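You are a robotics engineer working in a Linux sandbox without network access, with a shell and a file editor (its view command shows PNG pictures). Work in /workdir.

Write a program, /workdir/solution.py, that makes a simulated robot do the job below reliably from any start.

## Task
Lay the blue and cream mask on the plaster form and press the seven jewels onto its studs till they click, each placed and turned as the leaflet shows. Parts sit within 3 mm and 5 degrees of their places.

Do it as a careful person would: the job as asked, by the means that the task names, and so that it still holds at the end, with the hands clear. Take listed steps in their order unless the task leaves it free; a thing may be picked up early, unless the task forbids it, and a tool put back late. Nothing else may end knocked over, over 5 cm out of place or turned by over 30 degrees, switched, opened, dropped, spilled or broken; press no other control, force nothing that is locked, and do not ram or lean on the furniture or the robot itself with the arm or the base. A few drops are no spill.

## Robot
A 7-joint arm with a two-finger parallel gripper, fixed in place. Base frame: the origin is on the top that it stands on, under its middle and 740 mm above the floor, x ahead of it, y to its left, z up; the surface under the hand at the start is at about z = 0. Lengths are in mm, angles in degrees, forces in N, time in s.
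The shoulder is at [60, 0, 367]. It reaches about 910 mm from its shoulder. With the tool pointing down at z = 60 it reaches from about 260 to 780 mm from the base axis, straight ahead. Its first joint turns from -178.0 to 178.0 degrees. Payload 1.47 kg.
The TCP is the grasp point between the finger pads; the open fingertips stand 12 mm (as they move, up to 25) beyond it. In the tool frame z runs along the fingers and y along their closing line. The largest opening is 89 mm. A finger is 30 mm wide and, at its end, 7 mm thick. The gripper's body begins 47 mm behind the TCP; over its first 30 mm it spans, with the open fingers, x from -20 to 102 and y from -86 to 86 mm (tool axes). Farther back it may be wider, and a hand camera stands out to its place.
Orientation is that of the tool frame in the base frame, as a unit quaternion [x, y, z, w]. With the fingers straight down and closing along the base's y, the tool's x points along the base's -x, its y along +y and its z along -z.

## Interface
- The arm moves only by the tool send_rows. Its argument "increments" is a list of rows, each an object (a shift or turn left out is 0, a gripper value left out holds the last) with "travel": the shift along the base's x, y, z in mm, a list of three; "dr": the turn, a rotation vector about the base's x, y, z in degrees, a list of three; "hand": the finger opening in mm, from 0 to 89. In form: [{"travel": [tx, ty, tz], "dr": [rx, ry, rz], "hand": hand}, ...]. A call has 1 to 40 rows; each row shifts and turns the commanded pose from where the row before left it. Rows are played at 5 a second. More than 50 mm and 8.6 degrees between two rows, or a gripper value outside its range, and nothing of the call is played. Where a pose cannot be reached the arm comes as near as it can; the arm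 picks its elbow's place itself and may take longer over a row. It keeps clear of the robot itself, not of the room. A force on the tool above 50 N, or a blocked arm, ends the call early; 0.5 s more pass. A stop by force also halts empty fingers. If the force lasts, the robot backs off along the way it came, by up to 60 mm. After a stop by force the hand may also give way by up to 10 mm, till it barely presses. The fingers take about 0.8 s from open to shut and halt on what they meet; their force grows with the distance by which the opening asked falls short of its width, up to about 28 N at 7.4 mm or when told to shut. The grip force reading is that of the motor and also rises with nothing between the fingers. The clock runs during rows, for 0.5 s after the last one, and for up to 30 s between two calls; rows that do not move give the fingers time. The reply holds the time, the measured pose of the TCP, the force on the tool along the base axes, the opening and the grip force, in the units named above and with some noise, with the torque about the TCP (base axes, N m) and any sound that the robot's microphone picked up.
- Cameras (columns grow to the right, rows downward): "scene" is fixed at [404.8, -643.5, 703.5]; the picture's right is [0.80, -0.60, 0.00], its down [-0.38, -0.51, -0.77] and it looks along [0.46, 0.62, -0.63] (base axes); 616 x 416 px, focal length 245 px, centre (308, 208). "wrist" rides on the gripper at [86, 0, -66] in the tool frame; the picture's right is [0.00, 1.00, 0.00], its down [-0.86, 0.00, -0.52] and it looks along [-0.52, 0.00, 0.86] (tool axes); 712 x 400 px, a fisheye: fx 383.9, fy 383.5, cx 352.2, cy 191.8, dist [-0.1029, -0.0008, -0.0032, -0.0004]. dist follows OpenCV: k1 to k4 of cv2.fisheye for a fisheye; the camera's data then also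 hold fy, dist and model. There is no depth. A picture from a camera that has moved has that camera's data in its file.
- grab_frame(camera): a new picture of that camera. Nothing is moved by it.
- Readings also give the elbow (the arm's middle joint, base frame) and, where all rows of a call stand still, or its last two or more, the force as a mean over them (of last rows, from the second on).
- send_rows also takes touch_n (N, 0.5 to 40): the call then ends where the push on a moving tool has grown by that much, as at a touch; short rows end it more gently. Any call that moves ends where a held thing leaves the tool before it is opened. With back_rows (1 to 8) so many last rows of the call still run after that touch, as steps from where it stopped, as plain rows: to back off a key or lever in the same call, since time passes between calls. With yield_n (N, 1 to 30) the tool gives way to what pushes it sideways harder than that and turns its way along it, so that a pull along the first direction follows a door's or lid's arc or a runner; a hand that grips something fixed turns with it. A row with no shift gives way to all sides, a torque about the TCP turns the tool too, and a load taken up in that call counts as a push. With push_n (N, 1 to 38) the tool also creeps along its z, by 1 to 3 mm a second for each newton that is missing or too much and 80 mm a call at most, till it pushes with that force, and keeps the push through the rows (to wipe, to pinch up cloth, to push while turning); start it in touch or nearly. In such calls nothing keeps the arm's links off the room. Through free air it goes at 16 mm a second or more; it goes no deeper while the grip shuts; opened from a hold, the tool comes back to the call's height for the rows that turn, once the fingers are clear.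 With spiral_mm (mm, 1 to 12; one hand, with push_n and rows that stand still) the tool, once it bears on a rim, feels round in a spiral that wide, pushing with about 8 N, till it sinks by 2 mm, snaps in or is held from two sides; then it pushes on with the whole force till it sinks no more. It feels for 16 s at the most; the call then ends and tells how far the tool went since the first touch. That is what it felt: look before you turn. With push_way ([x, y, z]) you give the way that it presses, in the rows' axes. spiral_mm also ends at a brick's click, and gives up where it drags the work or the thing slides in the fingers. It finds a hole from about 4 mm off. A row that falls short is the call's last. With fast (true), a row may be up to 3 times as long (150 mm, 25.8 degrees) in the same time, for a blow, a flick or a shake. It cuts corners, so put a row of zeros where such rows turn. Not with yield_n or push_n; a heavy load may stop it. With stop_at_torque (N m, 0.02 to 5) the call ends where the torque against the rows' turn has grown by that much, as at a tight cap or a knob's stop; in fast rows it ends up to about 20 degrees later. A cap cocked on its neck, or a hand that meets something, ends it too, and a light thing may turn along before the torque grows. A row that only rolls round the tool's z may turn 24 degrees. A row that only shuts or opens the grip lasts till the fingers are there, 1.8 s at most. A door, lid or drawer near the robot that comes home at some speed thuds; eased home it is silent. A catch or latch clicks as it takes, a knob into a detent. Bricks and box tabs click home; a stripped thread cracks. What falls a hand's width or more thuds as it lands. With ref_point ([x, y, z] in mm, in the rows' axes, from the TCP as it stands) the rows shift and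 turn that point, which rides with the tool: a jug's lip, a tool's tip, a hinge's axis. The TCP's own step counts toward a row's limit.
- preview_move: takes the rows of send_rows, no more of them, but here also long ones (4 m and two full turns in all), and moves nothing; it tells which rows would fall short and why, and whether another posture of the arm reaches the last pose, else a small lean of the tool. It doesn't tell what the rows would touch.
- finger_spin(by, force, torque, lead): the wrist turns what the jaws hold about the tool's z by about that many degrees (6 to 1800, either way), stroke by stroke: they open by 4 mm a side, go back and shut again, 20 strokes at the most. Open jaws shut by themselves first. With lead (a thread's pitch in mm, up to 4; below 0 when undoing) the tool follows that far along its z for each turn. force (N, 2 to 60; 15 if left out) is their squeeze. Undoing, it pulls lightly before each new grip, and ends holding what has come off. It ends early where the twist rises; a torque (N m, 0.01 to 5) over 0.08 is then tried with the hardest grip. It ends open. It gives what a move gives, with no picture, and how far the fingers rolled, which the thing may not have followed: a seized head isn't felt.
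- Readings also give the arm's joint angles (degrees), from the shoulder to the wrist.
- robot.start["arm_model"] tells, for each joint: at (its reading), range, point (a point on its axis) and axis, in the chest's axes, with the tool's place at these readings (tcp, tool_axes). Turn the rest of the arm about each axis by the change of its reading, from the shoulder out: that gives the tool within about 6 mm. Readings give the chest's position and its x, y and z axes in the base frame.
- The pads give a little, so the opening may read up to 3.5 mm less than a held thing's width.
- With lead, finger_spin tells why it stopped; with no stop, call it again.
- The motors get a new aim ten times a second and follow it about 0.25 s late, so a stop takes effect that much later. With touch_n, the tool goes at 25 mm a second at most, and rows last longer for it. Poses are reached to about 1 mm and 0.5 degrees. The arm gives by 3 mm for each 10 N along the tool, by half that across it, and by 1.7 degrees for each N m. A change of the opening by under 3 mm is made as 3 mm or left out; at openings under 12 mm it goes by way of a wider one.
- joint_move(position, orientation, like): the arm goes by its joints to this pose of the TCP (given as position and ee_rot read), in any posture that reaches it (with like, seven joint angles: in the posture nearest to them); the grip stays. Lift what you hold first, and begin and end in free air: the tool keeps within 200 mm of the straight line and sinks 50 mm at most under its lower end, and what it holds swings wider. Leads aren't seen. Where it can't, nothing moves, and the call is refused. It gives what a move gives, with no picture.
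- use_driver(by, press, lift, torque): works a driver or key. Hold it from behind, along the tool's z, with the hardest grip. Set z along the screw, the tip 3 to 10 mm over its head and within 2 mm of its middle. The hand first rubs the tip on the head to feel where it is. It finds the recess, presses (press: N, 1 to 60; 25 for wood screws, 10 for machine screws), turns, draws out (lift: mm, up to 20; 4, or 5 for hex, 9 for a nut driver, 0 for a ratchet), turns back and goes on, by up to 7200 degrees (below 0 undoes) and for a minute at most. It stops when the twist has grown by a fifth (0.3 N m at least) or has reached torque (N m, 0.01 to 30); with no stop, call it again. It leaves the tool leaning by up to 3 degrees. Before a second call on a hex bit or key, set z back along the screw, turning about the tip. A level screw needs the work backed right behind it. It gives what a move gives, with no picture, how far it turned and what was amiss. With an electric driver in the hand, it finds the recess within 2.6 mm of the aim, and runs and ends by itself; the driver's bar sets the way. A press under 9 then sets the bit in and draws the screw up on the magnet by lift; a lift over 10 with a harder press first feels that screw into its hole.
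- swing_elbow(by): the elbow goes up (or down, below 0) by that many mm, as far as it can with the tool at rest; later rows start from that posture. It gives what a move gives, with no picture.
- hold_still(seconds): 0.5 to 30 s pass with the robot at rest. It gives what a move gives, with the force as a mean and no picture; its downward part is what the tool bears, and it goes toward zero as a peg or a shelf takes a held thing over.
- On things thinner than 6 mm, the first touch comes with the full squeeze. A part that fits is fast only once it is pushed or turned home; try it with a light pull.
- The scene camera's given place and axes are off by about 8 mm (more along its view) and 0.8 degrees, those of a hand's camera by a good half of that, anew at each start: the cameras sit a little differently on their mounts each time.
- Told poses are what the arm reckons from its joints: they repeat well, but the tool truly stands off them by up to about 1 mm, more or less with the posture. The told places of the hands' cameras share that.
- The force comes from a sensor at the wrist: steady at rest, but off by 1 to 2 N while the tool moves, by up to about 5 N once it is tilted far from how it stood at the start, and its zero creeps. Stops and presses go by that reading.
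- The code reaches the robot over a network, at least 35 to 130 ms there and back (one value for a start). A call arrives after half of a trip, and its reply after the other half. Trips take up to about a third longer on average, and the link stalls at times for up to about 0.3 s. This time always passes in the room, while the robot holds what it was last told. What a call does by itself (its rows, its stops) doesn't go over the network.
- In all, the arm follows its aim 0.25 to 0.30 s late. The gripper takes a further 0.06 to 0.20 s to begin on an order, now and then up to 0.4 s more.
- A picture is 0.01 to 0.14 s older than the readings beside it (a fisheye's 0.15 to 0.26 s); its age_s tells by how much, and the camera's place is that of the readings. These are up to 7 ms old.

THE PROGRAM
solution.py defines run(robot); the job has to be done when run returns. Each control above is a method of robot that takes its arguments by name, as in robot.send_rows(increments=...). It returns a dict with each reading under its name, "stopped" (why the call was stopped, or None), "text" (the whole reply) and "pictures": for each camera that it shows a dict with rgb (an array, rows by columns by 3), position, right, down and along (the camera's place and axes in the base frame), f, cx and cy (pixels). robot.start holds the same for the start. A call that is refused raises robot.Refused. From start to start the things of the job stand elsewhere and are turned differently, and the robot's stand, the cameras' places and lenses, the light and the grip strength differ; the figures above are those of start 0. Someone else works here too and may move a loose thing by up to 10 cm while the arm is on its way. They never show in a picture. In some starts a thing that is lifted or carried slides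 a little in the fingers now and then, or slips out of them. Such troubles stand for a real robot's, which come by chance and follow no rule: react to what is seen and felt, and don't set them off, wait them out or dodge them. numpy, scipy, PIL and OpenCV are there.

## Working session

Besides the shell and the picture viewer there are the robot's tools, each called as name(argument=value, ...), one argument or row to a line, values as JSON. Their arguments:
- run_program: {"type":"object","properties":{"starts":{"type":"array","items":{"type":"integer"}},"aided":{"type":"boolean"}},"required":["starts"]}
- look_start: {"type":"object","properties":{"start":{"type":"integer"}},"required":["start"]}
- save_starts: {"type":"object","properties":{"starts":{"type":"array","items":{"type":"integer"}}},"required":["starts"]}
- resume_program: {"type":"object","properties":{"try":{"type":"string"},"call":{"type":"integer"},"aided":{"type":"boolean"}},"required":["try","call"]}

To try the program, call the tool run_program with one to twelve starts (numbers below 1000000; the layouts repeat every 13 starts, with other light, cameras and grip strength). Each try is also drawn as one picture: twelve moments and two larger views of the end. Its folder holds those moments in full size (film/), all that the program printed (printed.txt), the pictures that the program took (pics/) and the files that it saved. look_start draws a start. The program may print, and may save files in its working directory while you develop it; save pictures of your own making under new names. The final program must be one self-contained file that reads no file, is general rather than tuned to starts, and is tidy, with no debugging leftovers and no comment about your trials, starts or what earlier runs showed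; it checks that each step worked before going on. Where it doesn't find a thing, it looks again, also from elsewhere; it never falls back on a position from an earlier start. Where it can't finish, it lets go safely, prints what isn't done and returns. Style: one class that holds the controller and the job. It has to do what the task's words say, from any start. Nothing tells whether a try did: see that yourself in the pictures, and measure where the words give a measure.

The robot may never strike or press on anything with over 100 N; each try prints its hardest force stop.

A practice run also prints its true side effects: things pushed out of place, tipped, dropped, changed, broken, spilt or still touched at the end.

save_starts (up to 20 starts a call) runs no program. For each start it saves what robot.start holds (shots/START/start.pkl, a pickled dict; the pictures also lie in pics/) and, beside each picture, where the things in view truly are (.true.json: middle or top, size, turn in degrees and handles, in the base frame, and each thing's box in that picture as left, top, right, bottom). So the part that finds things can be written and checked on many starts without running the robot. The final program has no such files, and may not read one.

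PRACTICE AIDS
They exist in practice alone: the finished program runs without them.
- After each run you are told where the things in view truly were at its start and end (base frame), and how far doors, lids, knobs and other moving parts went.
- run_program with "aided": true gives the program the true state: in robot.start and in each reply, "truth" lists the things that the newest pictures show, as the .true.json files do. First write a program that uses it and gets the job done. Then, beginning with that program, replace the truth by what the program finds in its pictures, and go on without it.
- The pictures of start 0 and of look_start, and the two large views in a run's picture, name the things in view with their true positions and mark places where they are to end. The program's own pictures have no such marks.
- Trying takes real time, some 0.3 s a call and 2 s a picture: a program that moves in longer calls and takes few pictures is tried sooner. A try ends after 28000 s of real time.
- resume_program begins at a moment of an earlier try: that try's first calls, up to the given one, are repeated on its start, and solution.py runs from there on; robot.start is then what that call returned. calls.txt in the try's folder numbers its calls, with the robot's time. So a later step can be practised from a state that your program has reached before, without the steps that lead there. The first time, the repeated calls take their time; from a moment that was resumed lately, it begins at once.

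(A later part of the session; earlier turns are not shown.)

```bash
cd /workdir && ls && ls src dev && cat src/p0_head.py
```

```text
dev
pics
runs
shots
solution.py
src
start0
dev:
base.py
c1.py
cache
e1.py
e2.py
e3.py
e4.py
f1.py
f11.npy
j1.py
j3.npy
kin.py
m1.py
m11.npy
m2.py
m3.npy
mask11.npy
mask11b.npy
mk.sh
off.py
py
tools.py
truth.json
u.py
v.py
x1.py
x2.py
x3.py
x4.py
x5.py

src:
p0_head.py
p1_init.py
p2_arm.py
p3_camera.py
p4_survey.py
"""Lay the mask on the plaster form and press the seven jewels onto its studs.

Lengths are in mm, angles in degrees, forces in N. Poses are 4x4 matrices in the
base frame. The form's and the mask's frames have x along the arch, y toward the
brow and their origin under the middle. A jewel's frame has its origin in the
mouth of its socket and z toward the stone.
"""
from types import SimpleNamespace

import cv2
import numpy as np
from scipy import ndimage
from scipy.interpolate import CubicSpline
from scipy.optimize import least_squares
from scipy.spatial.transform import Rotation

X, Y, Z = np.eye(3)

# The robot.
SHOULDER = np.array([60.0, 0.0, 0.0])
LENS = np.array([86.0, 0.0, -66.0])
SIGHT = np.array([-0.5173, 0.0, 0.8558])
STAND_PLATE = ((-135, -130, 62), (138, 208, 101))
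STAND_POSTS = ((60, 0, 68, 420), (0, 0, 115, 65), (-115, 168, 45, 1200))
WIDE_OPEN = 89.0
OVERLOOK = 470.0

# The board, the leaflet, the form and the mask.
BOARD_HALF = np.array([400.0, 130.0])
BOARD_TOP = 9.0
LEAFLET_HALF, LEAFLET_TOP, LEAFLET_LEAN = 210.0, 265.0, 27.0
ARCH_RADIUS = 150.0
FORM_HALF = np.array([95.0, 53.0])
FORM_TOP = 46.0
FORM_EYE = np.array([39.0, -6.3])
MASK_TOP, MASK_END = 35.4, 92.3
MASK_SEAT = np.array([0.0, 1.6, 13.7])
BOSS_RADIUS, STUD_HEIGHT = 6.3, 4.7
BOSSES = np.array([[0, 23, 36.3], [39, 18, 33.35], [-39, 18, 33.35], [77, 15, 20.5],
                   [-77, 15, 20.5], [54, -32, 30.0], [-54, -32, 30.0]])
# Right-hand edges of the gold lines: x, y, the side the gold is on, the colour beside it.
MASK_LINES = (
    ((2, 8, 15, 24, 40, 60, 76, 90), (41.5, 36.4, 32.4, 29.9, 28.8, 29.8, 32.6, 37.9), 1, "blue"),
    ((3, 10, 20, 32, 50, 70, 90), (-0.3, 4.7, 8.1, 9.5, 8.1, 3.4, -3.0), -1, "blue"),
    ((20, 30, 40, 52, 64, 75, 84, 90), (-34.4, -38.1, -42.6, -44.5, -41.6, -32.9, -20.9, -15.3), -1, "cream"),
    ((17, 24, 33, 43, 53, 61), (-7.4, -0.6, 3.8, 5.1, 3.2, -1.0), -1, "cream"),
    ((18, 26, 35, 45, 53, 61), (-15.7, -19.7, -21.2, -19.9, -16.1, -8.8), 1, "cream"))

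# The jewels: rings (share of the outline, height) of the gold cup and of the stone.
CUP_RINGS = ((1.0, 0.0), (1.0, 7.0), (0.92, 7.5))
STONE_RINGS = ((0.92, 7.5), (0.82, 10.3), (0.6, 12.6), (0.35, 14.0))
JEWEL_MIDDLE = np.array([0.0, 0.0, 6.0])
SAME_AFTER = {"red": 360, "green": 180, "purple": 0, "orange": 90}
# The leaflet's steps: which jewel goes on which boss, with its axes along the mask's.
LEAFLET = (("red", 0), ("green", 1), ("green", 2), ("purple", 3), ("purple", 4),
           ("orange", 5), ("orange", 6))

# How firmly a fit holds on to its guess: pixels for each mm of shift and degree of turn.
LOOSE = np.full(6, 0.01)
LEVEL = np.array([0.01, 0.01, 1.0, 1.0, 1.0, 0.01])
MOUNT_FIRM = np.array([0.1, 0.1, 0.05, 0.8, 0.8, 0.8])

# Each colour is a run of tints (log red/green, log blue/green), with the plaster as white.
BOARD_TINT = np.array([-0.11, 0.0, 0.03])
TINTS = {"board": ((-0.12, 0.04), (-0.1, -0.02)), "pale": ((0.0, 0.0), (0.02, -0.05)),
         "wood": ((0.08, -0.15), (0.2, -0.36)), "blue": ((-0.18, 0.32), (-0.7, 0.75)),
         "gold": ((0.16, -0.62), (0.3, -1.3)), "orange": ((0.44, -0.6), (0.52, -2.0)),
         "red": ((0.55, 0.0), (2.0, 1.0)), "green": ((-0.4, -0.3), (-2.0, -0.5)),
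         "purple": ((0.24, 0.36), (1.0, 1.5))}


class Unfinished(Exception):
    """A step that cannot be done."""


def unit(v):
    v = np.asarray(v, float)
    return v / (np.linalg.norm(v, axis=-1, keepdims=True) + 1e-12)


def turn(axis, degrees):
    """Rotation matrix, or a stack of them, about an axis."""
    return Rotation.from_rotvec(unit(axis) * np.radians(degrees)[..., None]).as_matrix()


def turn_vector(matrix):
    return np.degrees(Rotation.from_matrix(matrix).as_rotvec())


def frame(rotation=np.eye(3), origin=(0, 0, 0)):
    rotation, origin = np.asarray(rotation, float), np.asarray(origin, float)
    pose = np.zeros(np.broadcast_shapes(rotation.shape[:-2], origin.shape[:-1]) + (4, 4))
    pose[..., :3, :3], pose[..., :3, 3], pose[..., 3, 3] = rotation, origin, 1
    return pose


def inverse(pose):
    return np.linalg.inv(pose)


def place(pose, points):
    """Points of a frame (or of each of a stack of frames) in the frame above it."""
    points = np.asarray(points, float)
    if pose.ndim == 2 or points.ndim == 1:
        return (points @ np.swapaxes(pose[..., :3, :3], -1, -2)) + pose[..., :3, 3]
    return points @ np.swapaxes(pose[..., :3, :3], -1, -2) + pose[..., None, :3, 3]


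def shifted(pose, shift):
    return frame(pose[..., :3, :3], pose[..., :3, 3] + shift)


def nudged(pose, step, pivot=(0, 0, 0)):
    """The pose after a shift and a turn (six numbers, base axes) about its point pivot."""
    step = np.asarray(step, float)
    rotation = Rotation.from_rotvec(np.radians(step[..., 3:])).as_matrix() @ pose[:3, :3]
    return frame(rotation, place(pose, pivot) + step[..., :3] - rotation @ np.asarray(pivot, float))


def gap_between(a, b):
    """Distance and angle between two poses."""
    return (np.linalg.norm(a[:3, 3] - b[:3, 3]),
            np.linalg.norm(turn_vector(a[:3, :3] @ b[:3, :3].T)))


def azimuth(v):
    return np.degrees(np.arctan2(v[..., 1], v[..., 0]))


def tilt_of(pose):
    return np.degrees(np.arccos(np.clip(pose[..., 2, 2], -1, 1)))


def wrapped(degrees, period=360):
    return (degrees + period / 2) % period - period / 2


def hand_turn(heading, dip=0.0):
    """Fingers down with the camera toward heading; dip lowers the camera's side."""
    heading, dip = np.broadcast_arrays(np.asarray(heading, float), np.asarray(dip, float))
    return turn(Z, heading) @ np.diag([1.0, -1.0, -1.0]) @ turn(Y, -dip)


def lattice(*axes):
    return np.stack(np.meshgrid(*axes, indexing="ij"), -1).reshape(-1, len(axes)).astype(float)


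def box_distance(points, low, high):
    beyond = np.maximum(np.subtract(low, points), points - np.asarray(high))
    return np.linalg.norm(np.maximum(beyond, 0), axis=-1) + np.minimum(beyond.max(-1), 0)


def arch(x):
    return np.sqrt(ARCH_RADIUS ** 2 - np.minimum(np.square(x), 1e4)) - ARCH_RADIUS


def fingertip(opening):
    """How far the fingertips stand beyond the TCP; they swing on 55 mm links."""
    return np.sqrt(55 ** 2 - (opening / 2 - 9) ** 2) - 30


def hand_shape(opening):
    """Points on the hand in the tool frame, and the room each of them needs."""
    half, tip, spread = opening / 2, fingertip(opening), 0.37 * (opening - 30)
    pads = lattice(np.linspace(-15, 15, 7), (half, half + 7), tip - np.array([0, 5, 10, 18, 28]))
    ribs = lattice((-9, 0, 9), (half + 11,), tip - np.array([16, 26]))
    links = np.vstack([lattice((-15, 15), (y,), (z,)) for y, z in np.linspace(
        (half + 18, tip - 38), (62 + spread, -50 - spread), 4)])
    body = np.vstack([lattice((back, 0, front), np.linspace(-side, side, 5), (z,)) for z, back, front, side in (
        (-47, -22, 30, 50), (-80, -28, 33, 50), (-115, -33, 36, 48), (-155, -38, 38, 55),
        (-200, -38, 38, 38), (-250, -42, 42, 42))])
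    fittings = np.vstack([lattice((-55,), (-17, 17), (-76, -98, -120)),
                          lattice((70, 86, 102), (-16, 16), (-58, -80, -100))])
    fingers = np.vstack([pads, ribs, links])
    room = np.r_[np.zeros(len(pads)), np.ones(len(ribs)), np.full(len(links), 3.0)]
    return (np.vstack([fingers, fingers * [1, -1, 1], body, fittings]),
            np.r_[room, room, np.full(len(body) + len(fittings), 6.0)])


def outline(kind):
    """A jewel's outline from above, anticlockwise."""
    if kind == "orange":
        corner = np.array([[8, 5.5], [5.5, 8]])
        return np.vstack([corner, corner[::-1] * [-1, 1], -corner, corner[::-1] * [1, -1]])
    if kind == "green":
        along = np.linspace(1, -1, 15)[:-1]
        side = np.c_[14 * along, 8.5 * (1 - along ** 2)]
        return np.vstack([side, -side])
    if kind == "red":
        start = np.arccos(10.5 / 19.5)
        angles = np.pi / 2 + np.linspace(start, 2 * np.pi - start, 19)
        return np.vstack([[0, 19.5], 10.5 * np.c_[np.cos(angles), np.sin(angles)]])
    angles = np.radians(np.arange(0, 360, 15))
    return 9.5 * np.c_[np.cos(angles), np.sin(angles)]


def jewel_corners(kind):
    edge = outline(kind)
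    return np.vstack([np.c_[edge * share, np.full(len(edge), z)] for share, z in CUP_RINGS + STONE_RINGS[1:]])


def sample(image, pixels):
    """An image's values between its pixels; 0 outside it."""
    pixels = np.asarray(pixels, np.float32)
    flat = pixels.reshape(-1, 2)
    flat = np.resize(flat, (len(flat) // 1000 + 1, 1000, 2))
    values = cv2.remap(image, flat, None, cv2.INTER_LINEAR).reshape(-1, *image.shape[2:])
    return values[:pixels.size // 2].reshape(pixels.shape[:-1] + image.shape[2:])


def floor_grid(pose, half, cell):
    """Rows and columns of points on the table, along a pose's axes."""
    x, y = np.meshgrid(*(np.arange(-reach, reach + 1, cell) for reach in half))
    return place(frame(turn(Z, azimuth(pose[:3, 0])), pose[:3, 3] * [1, 1, 0]), np.stack([x, y, 0 * x], -1))


def best_spot(layers, floor, stencil, radius, yaws):
    """The level pose where a stencil fits the layers best, and its score in square mm."""
    across, down = floor[0, 1] - floor[0, 0], floor[1, 0] - floor[0, 0]
    cell = np.linalg.norm(across)
    steps = np.arange(-int(radius / cell), int(radius / cell) + 1)
    offsets = steps[None, :, None] * across + steps[:, None, None] * down
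    best = (None, -np.inf)
    for yaw in yaws:
        x, y, _ = np.moveaxis(offsets @ turn(Z, yaw), -1, 0)
        score = sum(cv2.filter2D(layer, -1, np.float32(kernel), borderType=cv2.BORDER_CONSTANT)
                    for layer, kernel in zip(layers, stencil(x, y))) * cell ** 2
        if score.max() > best[1]:
            best = (frame(turn(Z, yaw), floor[np.unravel_index(score.argmax(), score.shape)]), score.max())
    return best


def colour_chart():
    """How much each tint from -2 to 2, in steps of 0.02, belongs to each colour."""
    steps = np.linspace(-2, 2, 201)
    tints, away = np.stack(np.meshgrid(steps, steps), -1), []
    for first, last in np.array(list(TINTS.values())):
        along = np.clip((tints - first) @ (last - first) / np.sum((last - first) ** 2), 0, 1)
        away.append(np.linalg.norm(tints - first - along[..., None] * (last - first), axis=-1))
    share = np.exp(-np.array(away) / (0.015 + 0.04 * np.minimum(np.linalg.norm(tints, axis=-1), 0.7)))
    return dict(zip(TINTS, np.float32(share / share.sum(0))))


def silhouette(corners, eye, spacing):
    """Points along the outline of a convex body as seen from eye, and their ways onward."""
    sight = corners - eye
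    ahead = unit(sight.mean(0))
    right = unit(np.cross(ahead, [0.3, 0.9, 0.1]))
    flat = np.c_[sight @ right, sight @ np.cross(ahead, right)] / (sight @ ahead)[:, None]
    ring = corners[cv2.convexHull(np.float32(1000 * flat), returnPoints=False)[:, 0]]
    sides = np.roll(ring, -1, 0) - ring
    ends = np.cumsum(np.linalg.norm(sides, axis=1))
    marks = np.arange(spacing / 2, ends[-1], spacing)
    side = np.searchsorted(ends, marks)
    return ring[side] + sides[side] - unit(sides[side]) * (ends[side] - marks)[:, None], sides[side]


def form_edges(eye):
    corners = lattice(np.linspace(-1, 1, 39) * FORM_HALF[0], (-FORM_HALF[1], FORM_HALF[1]), (0, 1))
    corners[:, 2] *= FORM_TOP + arch(corners[:, 0])
    return (*silhouette(corners, eye, 3.0), None)


def board_edges(eye):
    corners = lattice(*(np.array([-half, half]) for half in BOARD_HALF), (BOARD_TOP,))
    return (*silhouette(corners, eye, 10.0), None)


def mask_edges(eye):
    """The mask's gold edges that face the eye, each run with the gold on its left."""
    beside, runs = {"blue": (1.0, 0.0, -0.5), "cream": (0.2, 0.0, -1.0)}, []
    for xs, ys, side, colour in MASK_LINES:
        x, line = np.arange(xs[0], xs[-1] + 0.1, 2.0), CubicSpline(xs, ys)
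        runs.append((np.c_[x, line(x), MASK_TOP + arch(x)], side * np.c_[x ** 0, line(x, 1), -x / ARCH_RADIUS], colour))
    y = np.arange(0, 27, 2.0)
    runs.append((np.c_[0 * y + MASK_END, y, 0 * y + MASK_TOP + arch(MASK_END)], np.outer(y ** 0, -Y), "blue"))
    runs += [(points * [-1, 1, 1], onward * [1, -1, -1], colour) for points, onward, colour in runs]
    runs = [(points[shown], onward[shown], colour) for points, onward, colour in runs
            for shown in [(unit(eye - points) * unit(points * [1, 0, 0] + ARCH_RADIUS * Z)).sum(1) > 0.3]]
    spokes = turn(Z, np.arange(0, 360, 15.0)) @ X
    for boss in BOSSES:
        far = spokes[spokes @ unit((boss - eye) * [1, 1, 0]) > 0.1]
        runs.append((boss + BOSS_RADIUS * far, np.cross(Z, far), "blue" if boss[1] > 0 else "cream"))
    return (np.vstack([run[0] for run in runs]), np.vstack([run[1] for run in runs]),
            np.vstack([np.tile(beside[run[2]], (len(run[0]), 1)) for run in runs]))
```

```bash
cd /workdir && cat src/p1_init.py src/p2_arm.py
```

```text
class MaskJeweller:
    """Finds the parts with the hand camera, lays the mask and sets the jewels."""

    def __init__(self, robot):
        self.robot = robot
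        model, chest = robot.start["arm_model"], np.array(robot.start["chest position"], float)
        self.arm = SimpleNamespace(
            zero=np.array(model["at"], float), points=np.array(model["point"]) + chest, axes=unit(model["axis"]),
            tool=frame(np.transpose(model["tool_axes"]), np.array(model["tcp"]) + chest))
        self.board = self.leaflet = self.form = self.mask = self.load = None
        self.loose, self.set = [], []
        self.mount, self.calibrated, self.white, self.overview = np.eye(4), False, None, []
        self.chart, self.pace = colour_chart(), 35.0
        self.note(robot.start)

    # ------------------------------------------------------------------ the arm's geometry

    def chain(self, joints):
        """Tool poses, joint points and joint axes for a stack of joint angles."""
        model = self.arm
        rotation, shift = np.tile(np.eye(3), (len(joints), 1, 1)), np.zeros((len(joints), 3))
        points, axes = [], []
        for angle, point, axis in zip((joints - model.zero).T, model.points, model.axes):
            points.append(rotation @ point + shift)
            axes.append(rotation @ axis)
            rotation = rotation @ turn(axis, angle)
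            shift = points[-1] - rotation @ point
        return frame(rotation, shift) @ model.tool, np.stack(points, 1), np.stack(axes, 1)

    def postures(self, poses):
        """Elbow-up joint angles for a stack of tool poses, and which of them can be taken."""
        joints = np.tile([0.0, 20, 0, 110, 0, 50, 0], (len(poses), 1))
        joints[:, 0] = azimuth(poses[:, :3, 3] - 250 * poses[:, :3, 2] - SHOULDER)
        across = np.einsum("nij,ni->nj", self.chain(joints)[0][:, :3, :3], poses[:, :3, 0])
        joints[:, 6] = azimuth(across)
        for count in range(28):
            tool, points, axes = self.chain(joints)
            miss = np.c_[(poses[:, :3, 3] - tool[:, :3, 3]) / 300,
                         np.radians(turn_vector(poses[:, :3, :3] @ np.swapaxes(tool[:, :3, :3], 1, 2)))]
            slopes = np.concatenate([np.cross(axes, tool[:, None, :3, 3] - points) / 300, axes], 2)
            rest = -np.radians(joints) * [0, 0, 0.4, 0, 0.15, 0, 0] * (count < 20)
            wanted = miss - np.einsum("nji,nj->ni", slopes, rest)
            normal = np.swapaxes(slopes, 1, 2) @ slopes + 1e-3 * np.eye(6)
            step = np.degrees(rest + (slopes @ np.linalg.solve(normal, wanted[..., None]))[..., 0])
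            joints += step * np.minimum(1, 20 / (np.abs(step).max(1, keepdims=True) + 1e-9))
            joints[:, :6] = np.clip(joints[:, :6], [-170, -100, -90, 22, -150, -80], [170, 110, 90, 176, 150, 150])
        joints[:, 6] = wrapped(joints[:, 6])
        return joints, (np.linalg.norm(miss, axis=1) < 2e-3) & (np.abs(joints[:, 6]) < 163)

    # ------------------------------------------------------------------ room to move

    def distance(self, points, ignore=()):
        """Distance from points to the table and the known things on it."""
        reach = np.minimum(points[..., 2], box_distance(points, *STAND_PLATE) - 4)
        for x, y, radius, top in STAND_POSTS:
            aside = np.hypot(points[..., 0] - x, points[..., 1] - y) - radius
            reach = np.minimum(reach, np.maximum(aside, points[..., 2] - top))
        if self.board is not None:
            local = place(inverse(self.board), points)
            reach = np.minimum(reach, box_distance(local, (*-BOARD_HALF, -50), (*BOARD_HALF, BOARD_TOP)))
        if self.leaflet is None:
            reach = np.minimum(reach, points[..., 2] - LEAFLET_TOP)
        else:
            x, y, z = np.moveaxis(place(inverse(self.leaflet.pose), points), -1, 0)
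            lean = np.radians(LEAFLET_LEAN)
            front = z * np.sin(lean) - y * np.cos(lean)
            reach = np.minimum(reach, np.max([front, np.abs(x) - self.leaflet.half, z - LEAFLET_TOP - 10], 0) - 5)
        for name, pose, top, half in (("form", self.form, FORM_TOP, FORM_HALF), ("mask", self.mask, MASK_TOP, (95, 47))):
            if pose is not None and name not in ignore:
                x, y, z = np.moveaxis(place(inverse(pose), points), -1, 0)
                aside = np.maximum(np.abs(x) - half[0], np.abs(y) - half[1])
                reach = np.minimum(reach, np.maximum(aside, z - top - arch(x) - 10) - 2)
        for jewel in self.loose + self.set:
            if not any(jewel is other for other in ignore):
                local = place(inverse(jewel.pose), points)
                edge = outline(jewel.kind or "red")
                reach = np.minimum(reach, box_distance(local, (*edge.min(0), 0), (*edge.max(0), 14)) - jewel.doubt)
        return reach

    def clearance(self, poses, opening, ignore=(), joints=None):
        """Least spare room of the hand, and with joints of the forearm too, at each pose."""
        points, room = hand_shape(opening)
        spare = (self.distance(place(poses, points), ignore) - room).min(-1)
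        if joints is not None:
            _, pivots, axes = self.chain(joints)
            forearm = pivots[:, None, 5] - axes[:, None, 4] * np.array([0, 70, 140, 210, 280])[:, None]
            spare = np.minimum(spare, self.distance(forearm, ignore).min(-1) - 62)
        return spare

    def workable(self, poses, opening, spare, ignore=()):
        """Which of the poses the arm can take with that much spare room."""
        joints, fine = self.postures(poses)
        return fine & (self.clearance(poses, opening, ignore, joints) >= spare)

    # ------------------------------------------------------------------ moving

    def note(self, reply):
        self.reply = reply
        self.tool = frame(Rotation.from_quat(reply["ee_rot"]).as_matrix(), reply["position"])
        self.joints = np.array(reply["joint angles"], float)
        self.opening = reply["gripper_width"]
        return reply

    def rows_through(self, poses, stride, swing=8.0):
        """Rows from where the tool stands through the poses."""
        rows, last = [], self.tool
        for pose in poses:
            shift, spin = pose[:3, 3] - last[:3, 3], turn_vector(pose[:3, :3] @ last[:3, :3].T)
            count = int(np.ceil(max(np.linalg.norm(shift) / stride, np.linalg.norm(spin) / swing, 1e-9)))
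            rows += [{"travel": (shift / count).tolist(), "dr": (spin / count).tolist()}] * count
            last = pose
        return rows

    def play(self, rows, **options):
        """Send rows; false if they were stopped."""
        for first in range(0, len(rows), 40):
            if self.note(self.robot.send_rows(increments=rows[first:first + 40], **options))["stopped"]:
                return False
        return True

    def glide(self, pose, stride=20.0, **options):
        """Go straight to a pose; false if the move was stopped."""
        return self.play(self.rows_through([pose], stride), **options)

    def settle_at(self, pose):
        """Take out what is left of the way to a pose close by."""
        for _ in range(3):
            off, askew = gap_between(self.tool, pose)
            if off < 0.25 and askew < 0.25:
                break
            self.glide(pose, 5.0)

    def grip(self, opening):
        self.note(self.robot.send_rows(increments=[{"hand": float(opening)}]))
        self.note(self.robot.hold_still(seconds=0.5))

    def route(self, goal):
        """Tool poses along a free way to the goal, or None."""
        ends = np.array([self.tool, goal])
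        for height in (0, 110, 160, 220, 290, 350):
            raised = shifted(ends, np.maximum(height - ends[:, 2, 3], 0)[:, None] * Z)
            outward = (raised[:, :3, 3] - SHOULDER) * [1, 1, 0]
            span = np.linalg.norm(outward, axis=1, keepdims=True)
            if height > 200:
                raised = shifted(raised, unit(outward) * (np.clip(span, 300, 520) - span))
            (first, last), fine = self.postures(raised)
            if not fine[1]:
                continue
            if not fine[0]:
                first = self.joints
            probe = self.chain(np.linspace(first, last, 21))[0]
            steps = np.array([gap_between(a, b) for a, b in zip(probe, probe[1:])]).max(0) * 20
            joints = np.linspace(first, last, 2 + int(max(steps[0] / self.pace, steps[1] / 7.8)))
            path = self.chain(joints)[0]
            ramps = [shifted(end, np.linspace(0, 1, 9)[:, None] * (top - end)[:3, 3]) for end, top in zip(ends, raised)]
            at_ends = self.room_with_load(ends)
            if (all(self.room_with_load(ramp).min() >= min(here - 0.5, 4) for ramp, here in zip(ramps, at_ends))
                    and self.room_with_load(path, joints).min() >= min(at_ends.min() - 0.5 if height == 0 else 12, 12)):
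                return [raised[0], *path[1:-1], raised[1], goal]
        return None

    def room_with_load(self, poses, joints=None):
        spare = self.clearance(poses, self.opening, joints=joints)
        if self.load is not None:
            spare = np.minimum(spare, self.distance(place(poses, self.load)).min(-1))
        return spare

    def travel(self, goal, exact=True):
        """Go to a pose in free air by a free way; false if it was not reached."""
        for _ in range(2):
            if abs(self.joints[2]) > 30:
                self.straighten()
            path = self.route(goal)
            if path is None:
                return False
            rows = self.rows_through(path, self.pace + 2, 8.4)
            if not self.play(rows):
                return False
            off, askew = gap_between(self.tool, goal)
            if off < 4 and askew < 2:
                if exact:
                    self.settle_at(goal)
                return True
            self.straighten()
        return False

    def straighten(self):
        """Bring the arm into its elbow-up posture, well above the table."""
        here = self.tool[:3, 3]
        outward = (here - SHOULDER) * [1, 1, 0]
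        spot = SHOULDER + unit(outward) * np.clip(np.linalg.norm(outward), 330, 430) + max(here[2], 300) * Z
        self.play(self.rows_through([shifted(self.tool, max(200 - here[2], 0) * Z),
                                     frame(self.tool[:3, :3], spot)], self.pace))
        side = np.clip(wrapped(azimuth(self.tool[:3, 0]) - azimuth(outward)), -120, 120)
        pose = frame(hand_turn(azimuth(outward) + side), spot)
        try:
            self.note(self.robot.joint_move(
                position=spot.tolist(), orientation=Rotation.from_matrix(pose[:3, :3]).as_quat().tolist(),
                like=self.postures(pose[None])[0][0].tolist()))
        except self.robot.Refused:
            pass
```

```bash
cd /workdir && cat src/p3_camera.py src/p4_survey.py
```

```text
    # ------------------------------------------------------------------ the hand camera

    def snap(self):
        self.note(self.robot.hold_still(seconds=0.5))
        return self.view_of(self.robot.grab_frame(camera="wrist")["pictures"]["wrist"])

    def view_of(self, shot):
        """A picture with its camera, and the pixels that are neither lens rim nor hand."""
        axes = Rotation.from_matrix(np.transpose([shot["right"], shot["down"], shot["along"]])).as_matrix()
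        view = SimpleNamespace(
            rgb=shot["rgb"].astype(np.float32), told=frame(axes, shot["position"]), dist=np.array(shot["dist"]),
            focus=np.array([shot["f"], shot["fy"]]), centre=np.array([shot["cx"], shot["cy"]]),
            tool=self.tool, colours={})
        view.light = (view.rgb / 255) ** 2.2
        rows, columns = np.indices(view.rgb.shape[:2])
        view.seen = (np.hypot(columns - view.centre[0], rows - view.centre[1]) < 0.86 * shot["f"]).astype(np.float32)
        view.seen[[0, -1]] = 0
        points = hand_shape(self.opening)[0]
        for side in (1, -1):
            finger = points[(side * points[:, 1] > 0) & (points[:, 2] > -45)]
            hull = cv2.convexHull(self.project(view, place(self.tool, finger)).astype(np.int32))
            cv2.fillConvexPoly(view.seen, hull, 0)
            cv2.polylines(view.seen, [hull], True, 0, 8 if self.calibrated else 50)
        return view

    def colour(self, view, name):
        """How much each pixel has that colour, from 0 to 1."""
        if name not in view.colours:
            level = cv2.GaussianBlur(view.rgb, (0, 0), 0.6) * np.float32(100 * np.exp(BOARD_TINT) / self.white)
            log = np.log(level + 6)
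            spot = np.clip((log[..., [0, 2]] - log[..., 1:2] + 2) * 50, 0, 200)
            lit = np.clip((level.max(-1) - 14) / 12, 0, 1)
            view.colours[name] = cv2.remap(self.chart[name], np.ascontiguousarray(spot), None, cv2.INTER_LINEAR) * lit
        return view.colours[name]

    def eye(self, view):
        return (view.told @ self.mount)[:3, 3]

    def project(self, view, points, mount=None):
        local = place(inverse(view.told @ (self.mount if mount is None else mount)), points)
        aside = np.hypot(local[..., 0], local[..., 1]) + 1e-9
        angle = np.minimum(np.arctan2(aside, local[..., 2]), 1.4)
        bent = angle * np.polyval([*view.dist[::-1], 1], angle ** 2)
        return view.centre + view.focus * local[..., :2] * (bent / aside)[..., None]

    def visible(self, view, points):
        """Which points are in the picture, hidden neither by the hand nor by the robot's stand."""
        clear, sight = sample(view.seen, self.project(view, points)) > 0.99, self.eye(view) - points
        for level in np.linspace(STAND_PLATE[0][2], STAND_PLATE[1][2], 3):
            crossing = points + sight * np.clip((level - points[..., 2:]) / sight[..., 2:], 0, 1)
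            clear &= box_distance(crossing, *STAND_PLATE) > 6
        return clear

    def from_above(self, views, images, points):
        """What the images show at the points, the nearest and steepest views first; 0 where unseen."""
        total, weights = 0, 0.002
        for view, image in zip(views, images):
            sight = self.eye(view) - points
            weight = self.visible(view, points) * (300 * sight[..., 2] / (sight ** 2).sum(-1)) ** 3
            total, weights = total + sample(image, self.project(view, points)) * weight, weights + weight
        return np.float32(total / weights)

    def layer(self, views, name, points):
        """1 where the points have that colour, -1 where they have another, 0 where unseen."""
        return self.from_above(views, [2 * self.colour(view, name) - 1 for view in views], points)

    def trace(self, view, image, points, onward, contrast, reach):
        """The nearest strong edges across the model's: their pixels, normals and strength."""
        pixels = self.project(view, points)
        along = unit(self.project(view, points + 0.1 * unit(onward)) - pixels)
        normal, blur = along[:, ::-1] * [1, -1], max(0.7, reach / 8)
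        steps = np.arange(-reach - 3, reach + 3.1, 0.5)
        line = pixels[:, None] + steps[:, None] * normal[:, None]
        profile = np.atleast_3d(np.mean([sample(image, line + side * along[:, None]) for side in (-1, 0, 1)], 0))
        slope = 5 * blur * ndimage.gaussian_filter1d(profile, 2 * blur, axis=1, order=1, mode="nearest")
        rise = np.linalg.norm(slope, axis=-1) if contrast is None else np.einsum("nsc,nc->ns", slope, contrast)
        rise = rise / np.sqrt(profile.mean((1, 2))[:, None] + 0.02)
        best = np.argmax((rise * np.exp(-0.5 * (steps / reach) ** 2))[:, 3:-3], 1) + 3
        best += np.argmax(np.take_along_axis(rise, best[:, None] + np.arange(-2, 3), 1), 1) - 2
        before, peak, after = np.take_along_axis(rise, best[:, None] + np.arange(-1, 2), 1).T
        offset = steps[best] + 0.25 * np.clip((after - before) / (2 * peak - before - after + 1e-9), -2, 2)
        return pixels + offset[:, None] * normal, normal, peak * (peak >= np.maximum(before, after))

    def fit(self, views, pose, edges, reaches, firm=LOOSE, colour=None, calibrate=False):
        """Fit a model's edges to the pictures. Gives the pose and the share of edges that agree."""
        step = np.zeros(12 if calibrate else 6)
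        held, mount = np.r_[firm, MOUNT_FIRM][:len(step)], self.mount

        def state(step):
            return nudged(pose, step[:6]), nudged(mount, step[6:]) if calibrate else mount

        def misses(step):
            moved, camera = state(step)
            return np.concatenate([((self.project(view, place(moved, local), camera) - pixels) * normal).sum(1)
                                   for view, local, pixels, normal in marks] + [step * held])

        for reach in reaches:
            moved, marks, expected = state(step)[0], [], 0
            for view in views:
                local, onward, contrast = edges(place(inverse(moved), self.eye(view)))
                points, image = place(moved, local), view.light
                if colour:
                    image, contrast = self.colour(view, colour), -np.ones((len(local), 1))
                pixels, normal, strength = self.trace(view, image, points, onward @ moved[:3, :3].T, contrast, reach)
                shown = self.visible(view, points)
                keep = shown & (strength > (0.3 if colour else 0.05))
                marks.append((view, local[keep], pixels[keep], normal[keep]))
                expected += shown.sum()
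            step = least_squares(misses, step, loss="cauchy", f_scale=max(0.4, reach / 5), max_nfev=12).x
            self.mount = state(step)[1]
        return state(step)[0], np.sum(np.abs(misses(step)[:-len(step)]) < 1) / max(expected, 40)

    def viewpoints(self, target, distance, width):
        """Workable tool poses that show the target from that far, and how much of it each shows."""
        side, slant = lattice(np.arange(-150, 151, 30), (-35, -18, 0, 18, 35)).T
        rotation = hand_turn(azimuth(target - SHOULDER) + side, slant - 31.15)
        poses = frame(rotation, target - rotation @ (LENS + distance * SIGHT))
        poses = poses[self.workable(poses, self.opening, 14) & (self.room_with_load(poses) >= 14)]
        ends = target + width * np.array([0 * X, X, -X, Y, -Y])[:, None]
        sight = place(poses, LENS)[:, None, None] - ends
        lines = ends + unit(sight) * np.linspace(50, distance, 10)[:, None]
        return poses, (self.distance(lines).min(-1) > 0).mean(-1)

    def look(self, target, distance, width=10, others=()):
        """A picture of the target: from above, or from as unlike the other views as may be."""
        for farther in (1, 1.3, 1.7):
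            poses, shown = self.viewpoints(target, distance * farther, width)
            if not np.any(shown > 0.5):
                continue
            sights = poses[:, :3, :3] @ SIGHT
            swing = np.linalg.norm(turn_vector(poses[:, :3, :3] @ self.tool[:3, :3].T), axis=1)
            merit = -np.degrees(np.arccos(np.clip(-sights[:, 2], -1, 1)))
            if others:
                merit = np.min([60 * np.linalg.norm(sights - other.told[:3, 2], axis=1)
                                + 12 * np.linalg.norm(poses[:, :3, 1] - other.told[:3, 0], axis=1)
                                for other in others], 0)
            for pose in poses[np.argsort(0.12 * swing - merit - 200 * shown)][:4]:
                if self.travel(pose, exact=False):
                    return self.snap()
        return None

    def views_of(self, target, distance, width, count, views=()):
        views = list(views)
        for _ in range(count - len(views)):
            view = self.look(target, distance, width, views)
            views += [view] if view is not None else []
        return views

    # ------------------------------------------------------------------ finding the big things

    def overlook(self, target):
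        """A picture of a spot from higher than anything on the table, and from near the robot."""
        outward = (target - SHOULDER) * [1, 1, 0]
        span = np.linalg.norm(outward)
        back = span - np.clip(span, 330, 450)
        rotation = hand_turn(azimuth(outward), -31.15 - np.degrees(np.arctan2(back, OVERLOOK)))
        eye = SHOULDER + unit(outward) * (span - back) + OVERLOOK * Z
        self.travel(frame(rotation, eye - rotation @ LENS), exact=False)
        return self.snap()

    def place_board(self, views):
        """Fit the board, the least red of all large surfaces; false if none is in the pictures."""
        logs = [np.log(cv2.blur(view.rgb, (5, 5)) + 4) for view in views]
        lit = [(view.seen > 0) & (log[..., 1] > np.median(log[..., 1]) - 0.7) for view, log in zip(views, logs)]
        tints = [log[..., [0, 2]] - log[..., 1:2] for log in logs]
        pool = np.vstack([tint[where] for tint, where in zip(tints, lit)])
        own = np.median(pool[pool[:, 0] < np.percentile(pool[:, 0], 5)], 0)
        images = [np.clip((0.1 - np.linalg.norm(tint - own, axis=-1)) / 0.03, -1, 1) * where
                  for tint, where in zip(tints, lit)]
        floor = floor_grid(frame(origin=SHOULDER), (1100, 1100), 8)
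        layers = [self.from_above(views, images, floor + BOARD_TOP * Z)]

        def stencil(x, y):
            outside = np.maximum(np.abs(x) - BOARD_HALF[0], np.abs(y) - BOARD_HALF[1])
            return [np.clip(-outside / 4, -1, 1) * (outside < 50)]

        pose, score = best_spot(layers, floor, stencil, 490, np.arange(0, 180, 3))
        if score < 15000:
            return False
        pose, _ = best_spot(layers, floor, stencil, 490, azimuth(pose[:3, 0]) + np.arange(-2, 2.1, 0.5))
        self.board = pose @ frame(turn(Z, 180 * (pose[:3, 1] @ pose[:3, 3] < 0)))
        inside = place(self.board, lattice(np.arange(-380, 381, 10), np.arange(-110, 111, 10), (BOARD_TOP,)))
        colours = []
        for view, image in zip(views, images):
            pixels = self.project(view, inside)
            colours.append(sample(view.rgb, pixels)[sample(image, pixels) > 0.5])
        self.white = np.median(np.vstack(colours), 0)
        return True

    def find_board(self):
        """Find the board and take pictures that cover it."""
        views, facing = [self.view_of(self.robot.start["pictures"]["wrist"])], azimuth(self.tool[:3, 3] - SHOULDER)
        for swing in (0, 60, -60, 120, -120, 180):
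            if self.place_board(views):
                break
            views.append(self.overlook(SHOULDER + turn(Z, facing + swing) @ (500 * X)))
        for _ in range(3):
            if self.board is None:
                raise Unfinished("the board was not found")
            before = self.board
            self.overview = self.cover_board()
            self.place_board(views + self.overview)
            if gap_between(before, self.board)[0] < 120:
                break

    def cover_board(self):
        spots = place(self.board, np.outer((-290, 0, 290), X))
        if np.linalg.norm(spots[0] - self.tool[:3, 3]) > np.linalg.norm(spots[-1] - self.tool[:3, 3]):
            spots = spots[::-1]
        return [self.overlook(spot) for spot in spots]

    def place_leaflet(self, views):
        """Find the lower edge of the leaflet that stands behind the board."""
        floor = floor_grid(self.board @ frame(origin=(0, 205, 0)), (600, 72), 3)
        layer = (self.layer(views, "pale", floor) - self.layer(views, "wood", floor)) / 2

        def stencil(x, y):
            return [np.where((np.abs(x) < LEAFLET_HALF) & (y > 0), 1, -1) * (np.abs(y) < 24) * (np.abs(x) < 250)]

        pose, score = best_spot([layer], floor, stencil, 255, azimuth(self.board[:3, 0]) + np.arange(-12, 12.1, 1))
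        self.leaflet = SimpleNamespace(pose=pose, half=LEAFLET_HALF + 5)
        if score < 9000:
            self.leaflet = SimpleNamespace(pose=self.board @ frame(origin=(0, 155, 0)), half=400)

    def work_floor(self, height, cell, centre=None, half=(540, 300)):
        """A level grid over the work, and which of its points are not on the leaflet."""
        floor = floor_grid(self.board if centre is None else centre, half, cell) + height * Z
        x, y, _ = np.moveaxis(place(inverse(self.leaflet.pose), floor), -1, 0)
        return floor, (y < -0.4 * height) | (np.abs(x) > self.leaflet.half + 10 + y)

    def spot_form(self, views):
        floor, free = self.work_floor(BOARD_TOP + 25, 4)

        def stencil(x, y):
            outside = np.maximum(np.abs(x) - FORM_HALF[0], np.abs(y) - FORM_HALF[1])
            return [np.where(outside < 0, 1, -1) * (outside < 20)]

        layer = np.where(free, self.layer(views, "pale", floor), -1)
        pose, score = best_spot([layer], floor, stencil, 140, np.arange(0, 180, 4))
        return shifted(pose, -25 * Z) if score > 14000 else None

    def brow_side(self, views, pose):
        """The form's pose turned so that its eyes, which sit below its middle, show their walls."""
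        angles = np.radians(np.arange(0, 360, 10))
        ring = np.c_[19 * np.cos(angles), 8 * np.sin(angles) * np.abs(np.sin(angles)) ** 0.6]
        x, y = (FORM_EYE + ring @ turn(Z, 10)[:2, :2].T).T
        ring = np.c_[x, y, FORM_TOP + arch(x) + 4]
        both, shade = [pose, pose @ frame(turn(Z, 180))], np.zeros(2)
        for view in views:
            rough = ndimage.gaussian_gradient_magnitude(np.log(view.rgb.mean(-1) + 5), 1.8)
            shade += [sample(rough, self.project(view, place(way, np.vstack([ring, ring * [-1, 1, 1]])))).mean() for way in both]
        self.shade = shade
        return both[np.argmax(shade)]

    def measure_form(self, views, pose):
        """Fit the form; the first time, the camera's seat on the hand is fitted with it."""
        mount, first = self.mount, not self.calibrated
        pose, _ = self.fit(views[:1], pose, form_edges, (30, 15), LEVEL, "pale")
        pose, _ = self.fit(views, pose, form_edges, (30, 14, 6), LOOSE, "pale", first)
        pose, agreement = self.fit(views, pose, form_edges, (4, 2, 2), LOOSE, None, first)
        self.agreement = agreement
        if agreement < 0.55:
            self.mount = mount
            return False
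        self.form, self.calibrated = self.brow_side(views, pose), True
        return True

    def spot_mask(self, views, height, centre=None, half=(540, 300)):
        """Roughly where the mask lies with its ends at that height."""
        floor, free = self.work_floor(height + 27, 3, centre, half)
        layers = [(self.layer(views, name, floor) + np.abs(self.layer(views, name, floor))) / 2 * free for name in ("blue", "pale")]

        def stencil(x, y):
            brow, band, chin = (np.interp(np.abs(x), *line[:2]) for line in MASK_LINES[:3])
            blue, cream = (y < brow) & (y > band), (y < band) & (y > chin)
            near = (np.abs(x) < 105) & (np.abs(y) < 55)
            return [np.where(blue & (np.abs(x) < 92), 1, -0.5 * near), 0.2 * (cream - 1.0 * blue) * (np.abs(x) < 92)]

        pose, score = best_spot(layers, floor, stencil, 120, np.arange(0, 360, 5))
        self.score = score
        return shifted(pose, -27 * Z) if score > 1200 else None

    def measure_mask(self, views, pose, firm=LEVEL):
        """The mask's pose fitted to the pictures from a guess within a few mm, or None."""
        pose, agreement = self.fit(views, pose, mask_edges, (12, 8, 5, 3, 2), firm)
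        self.agreement = agreement
        return pose if agreement > 0.45 else None
```

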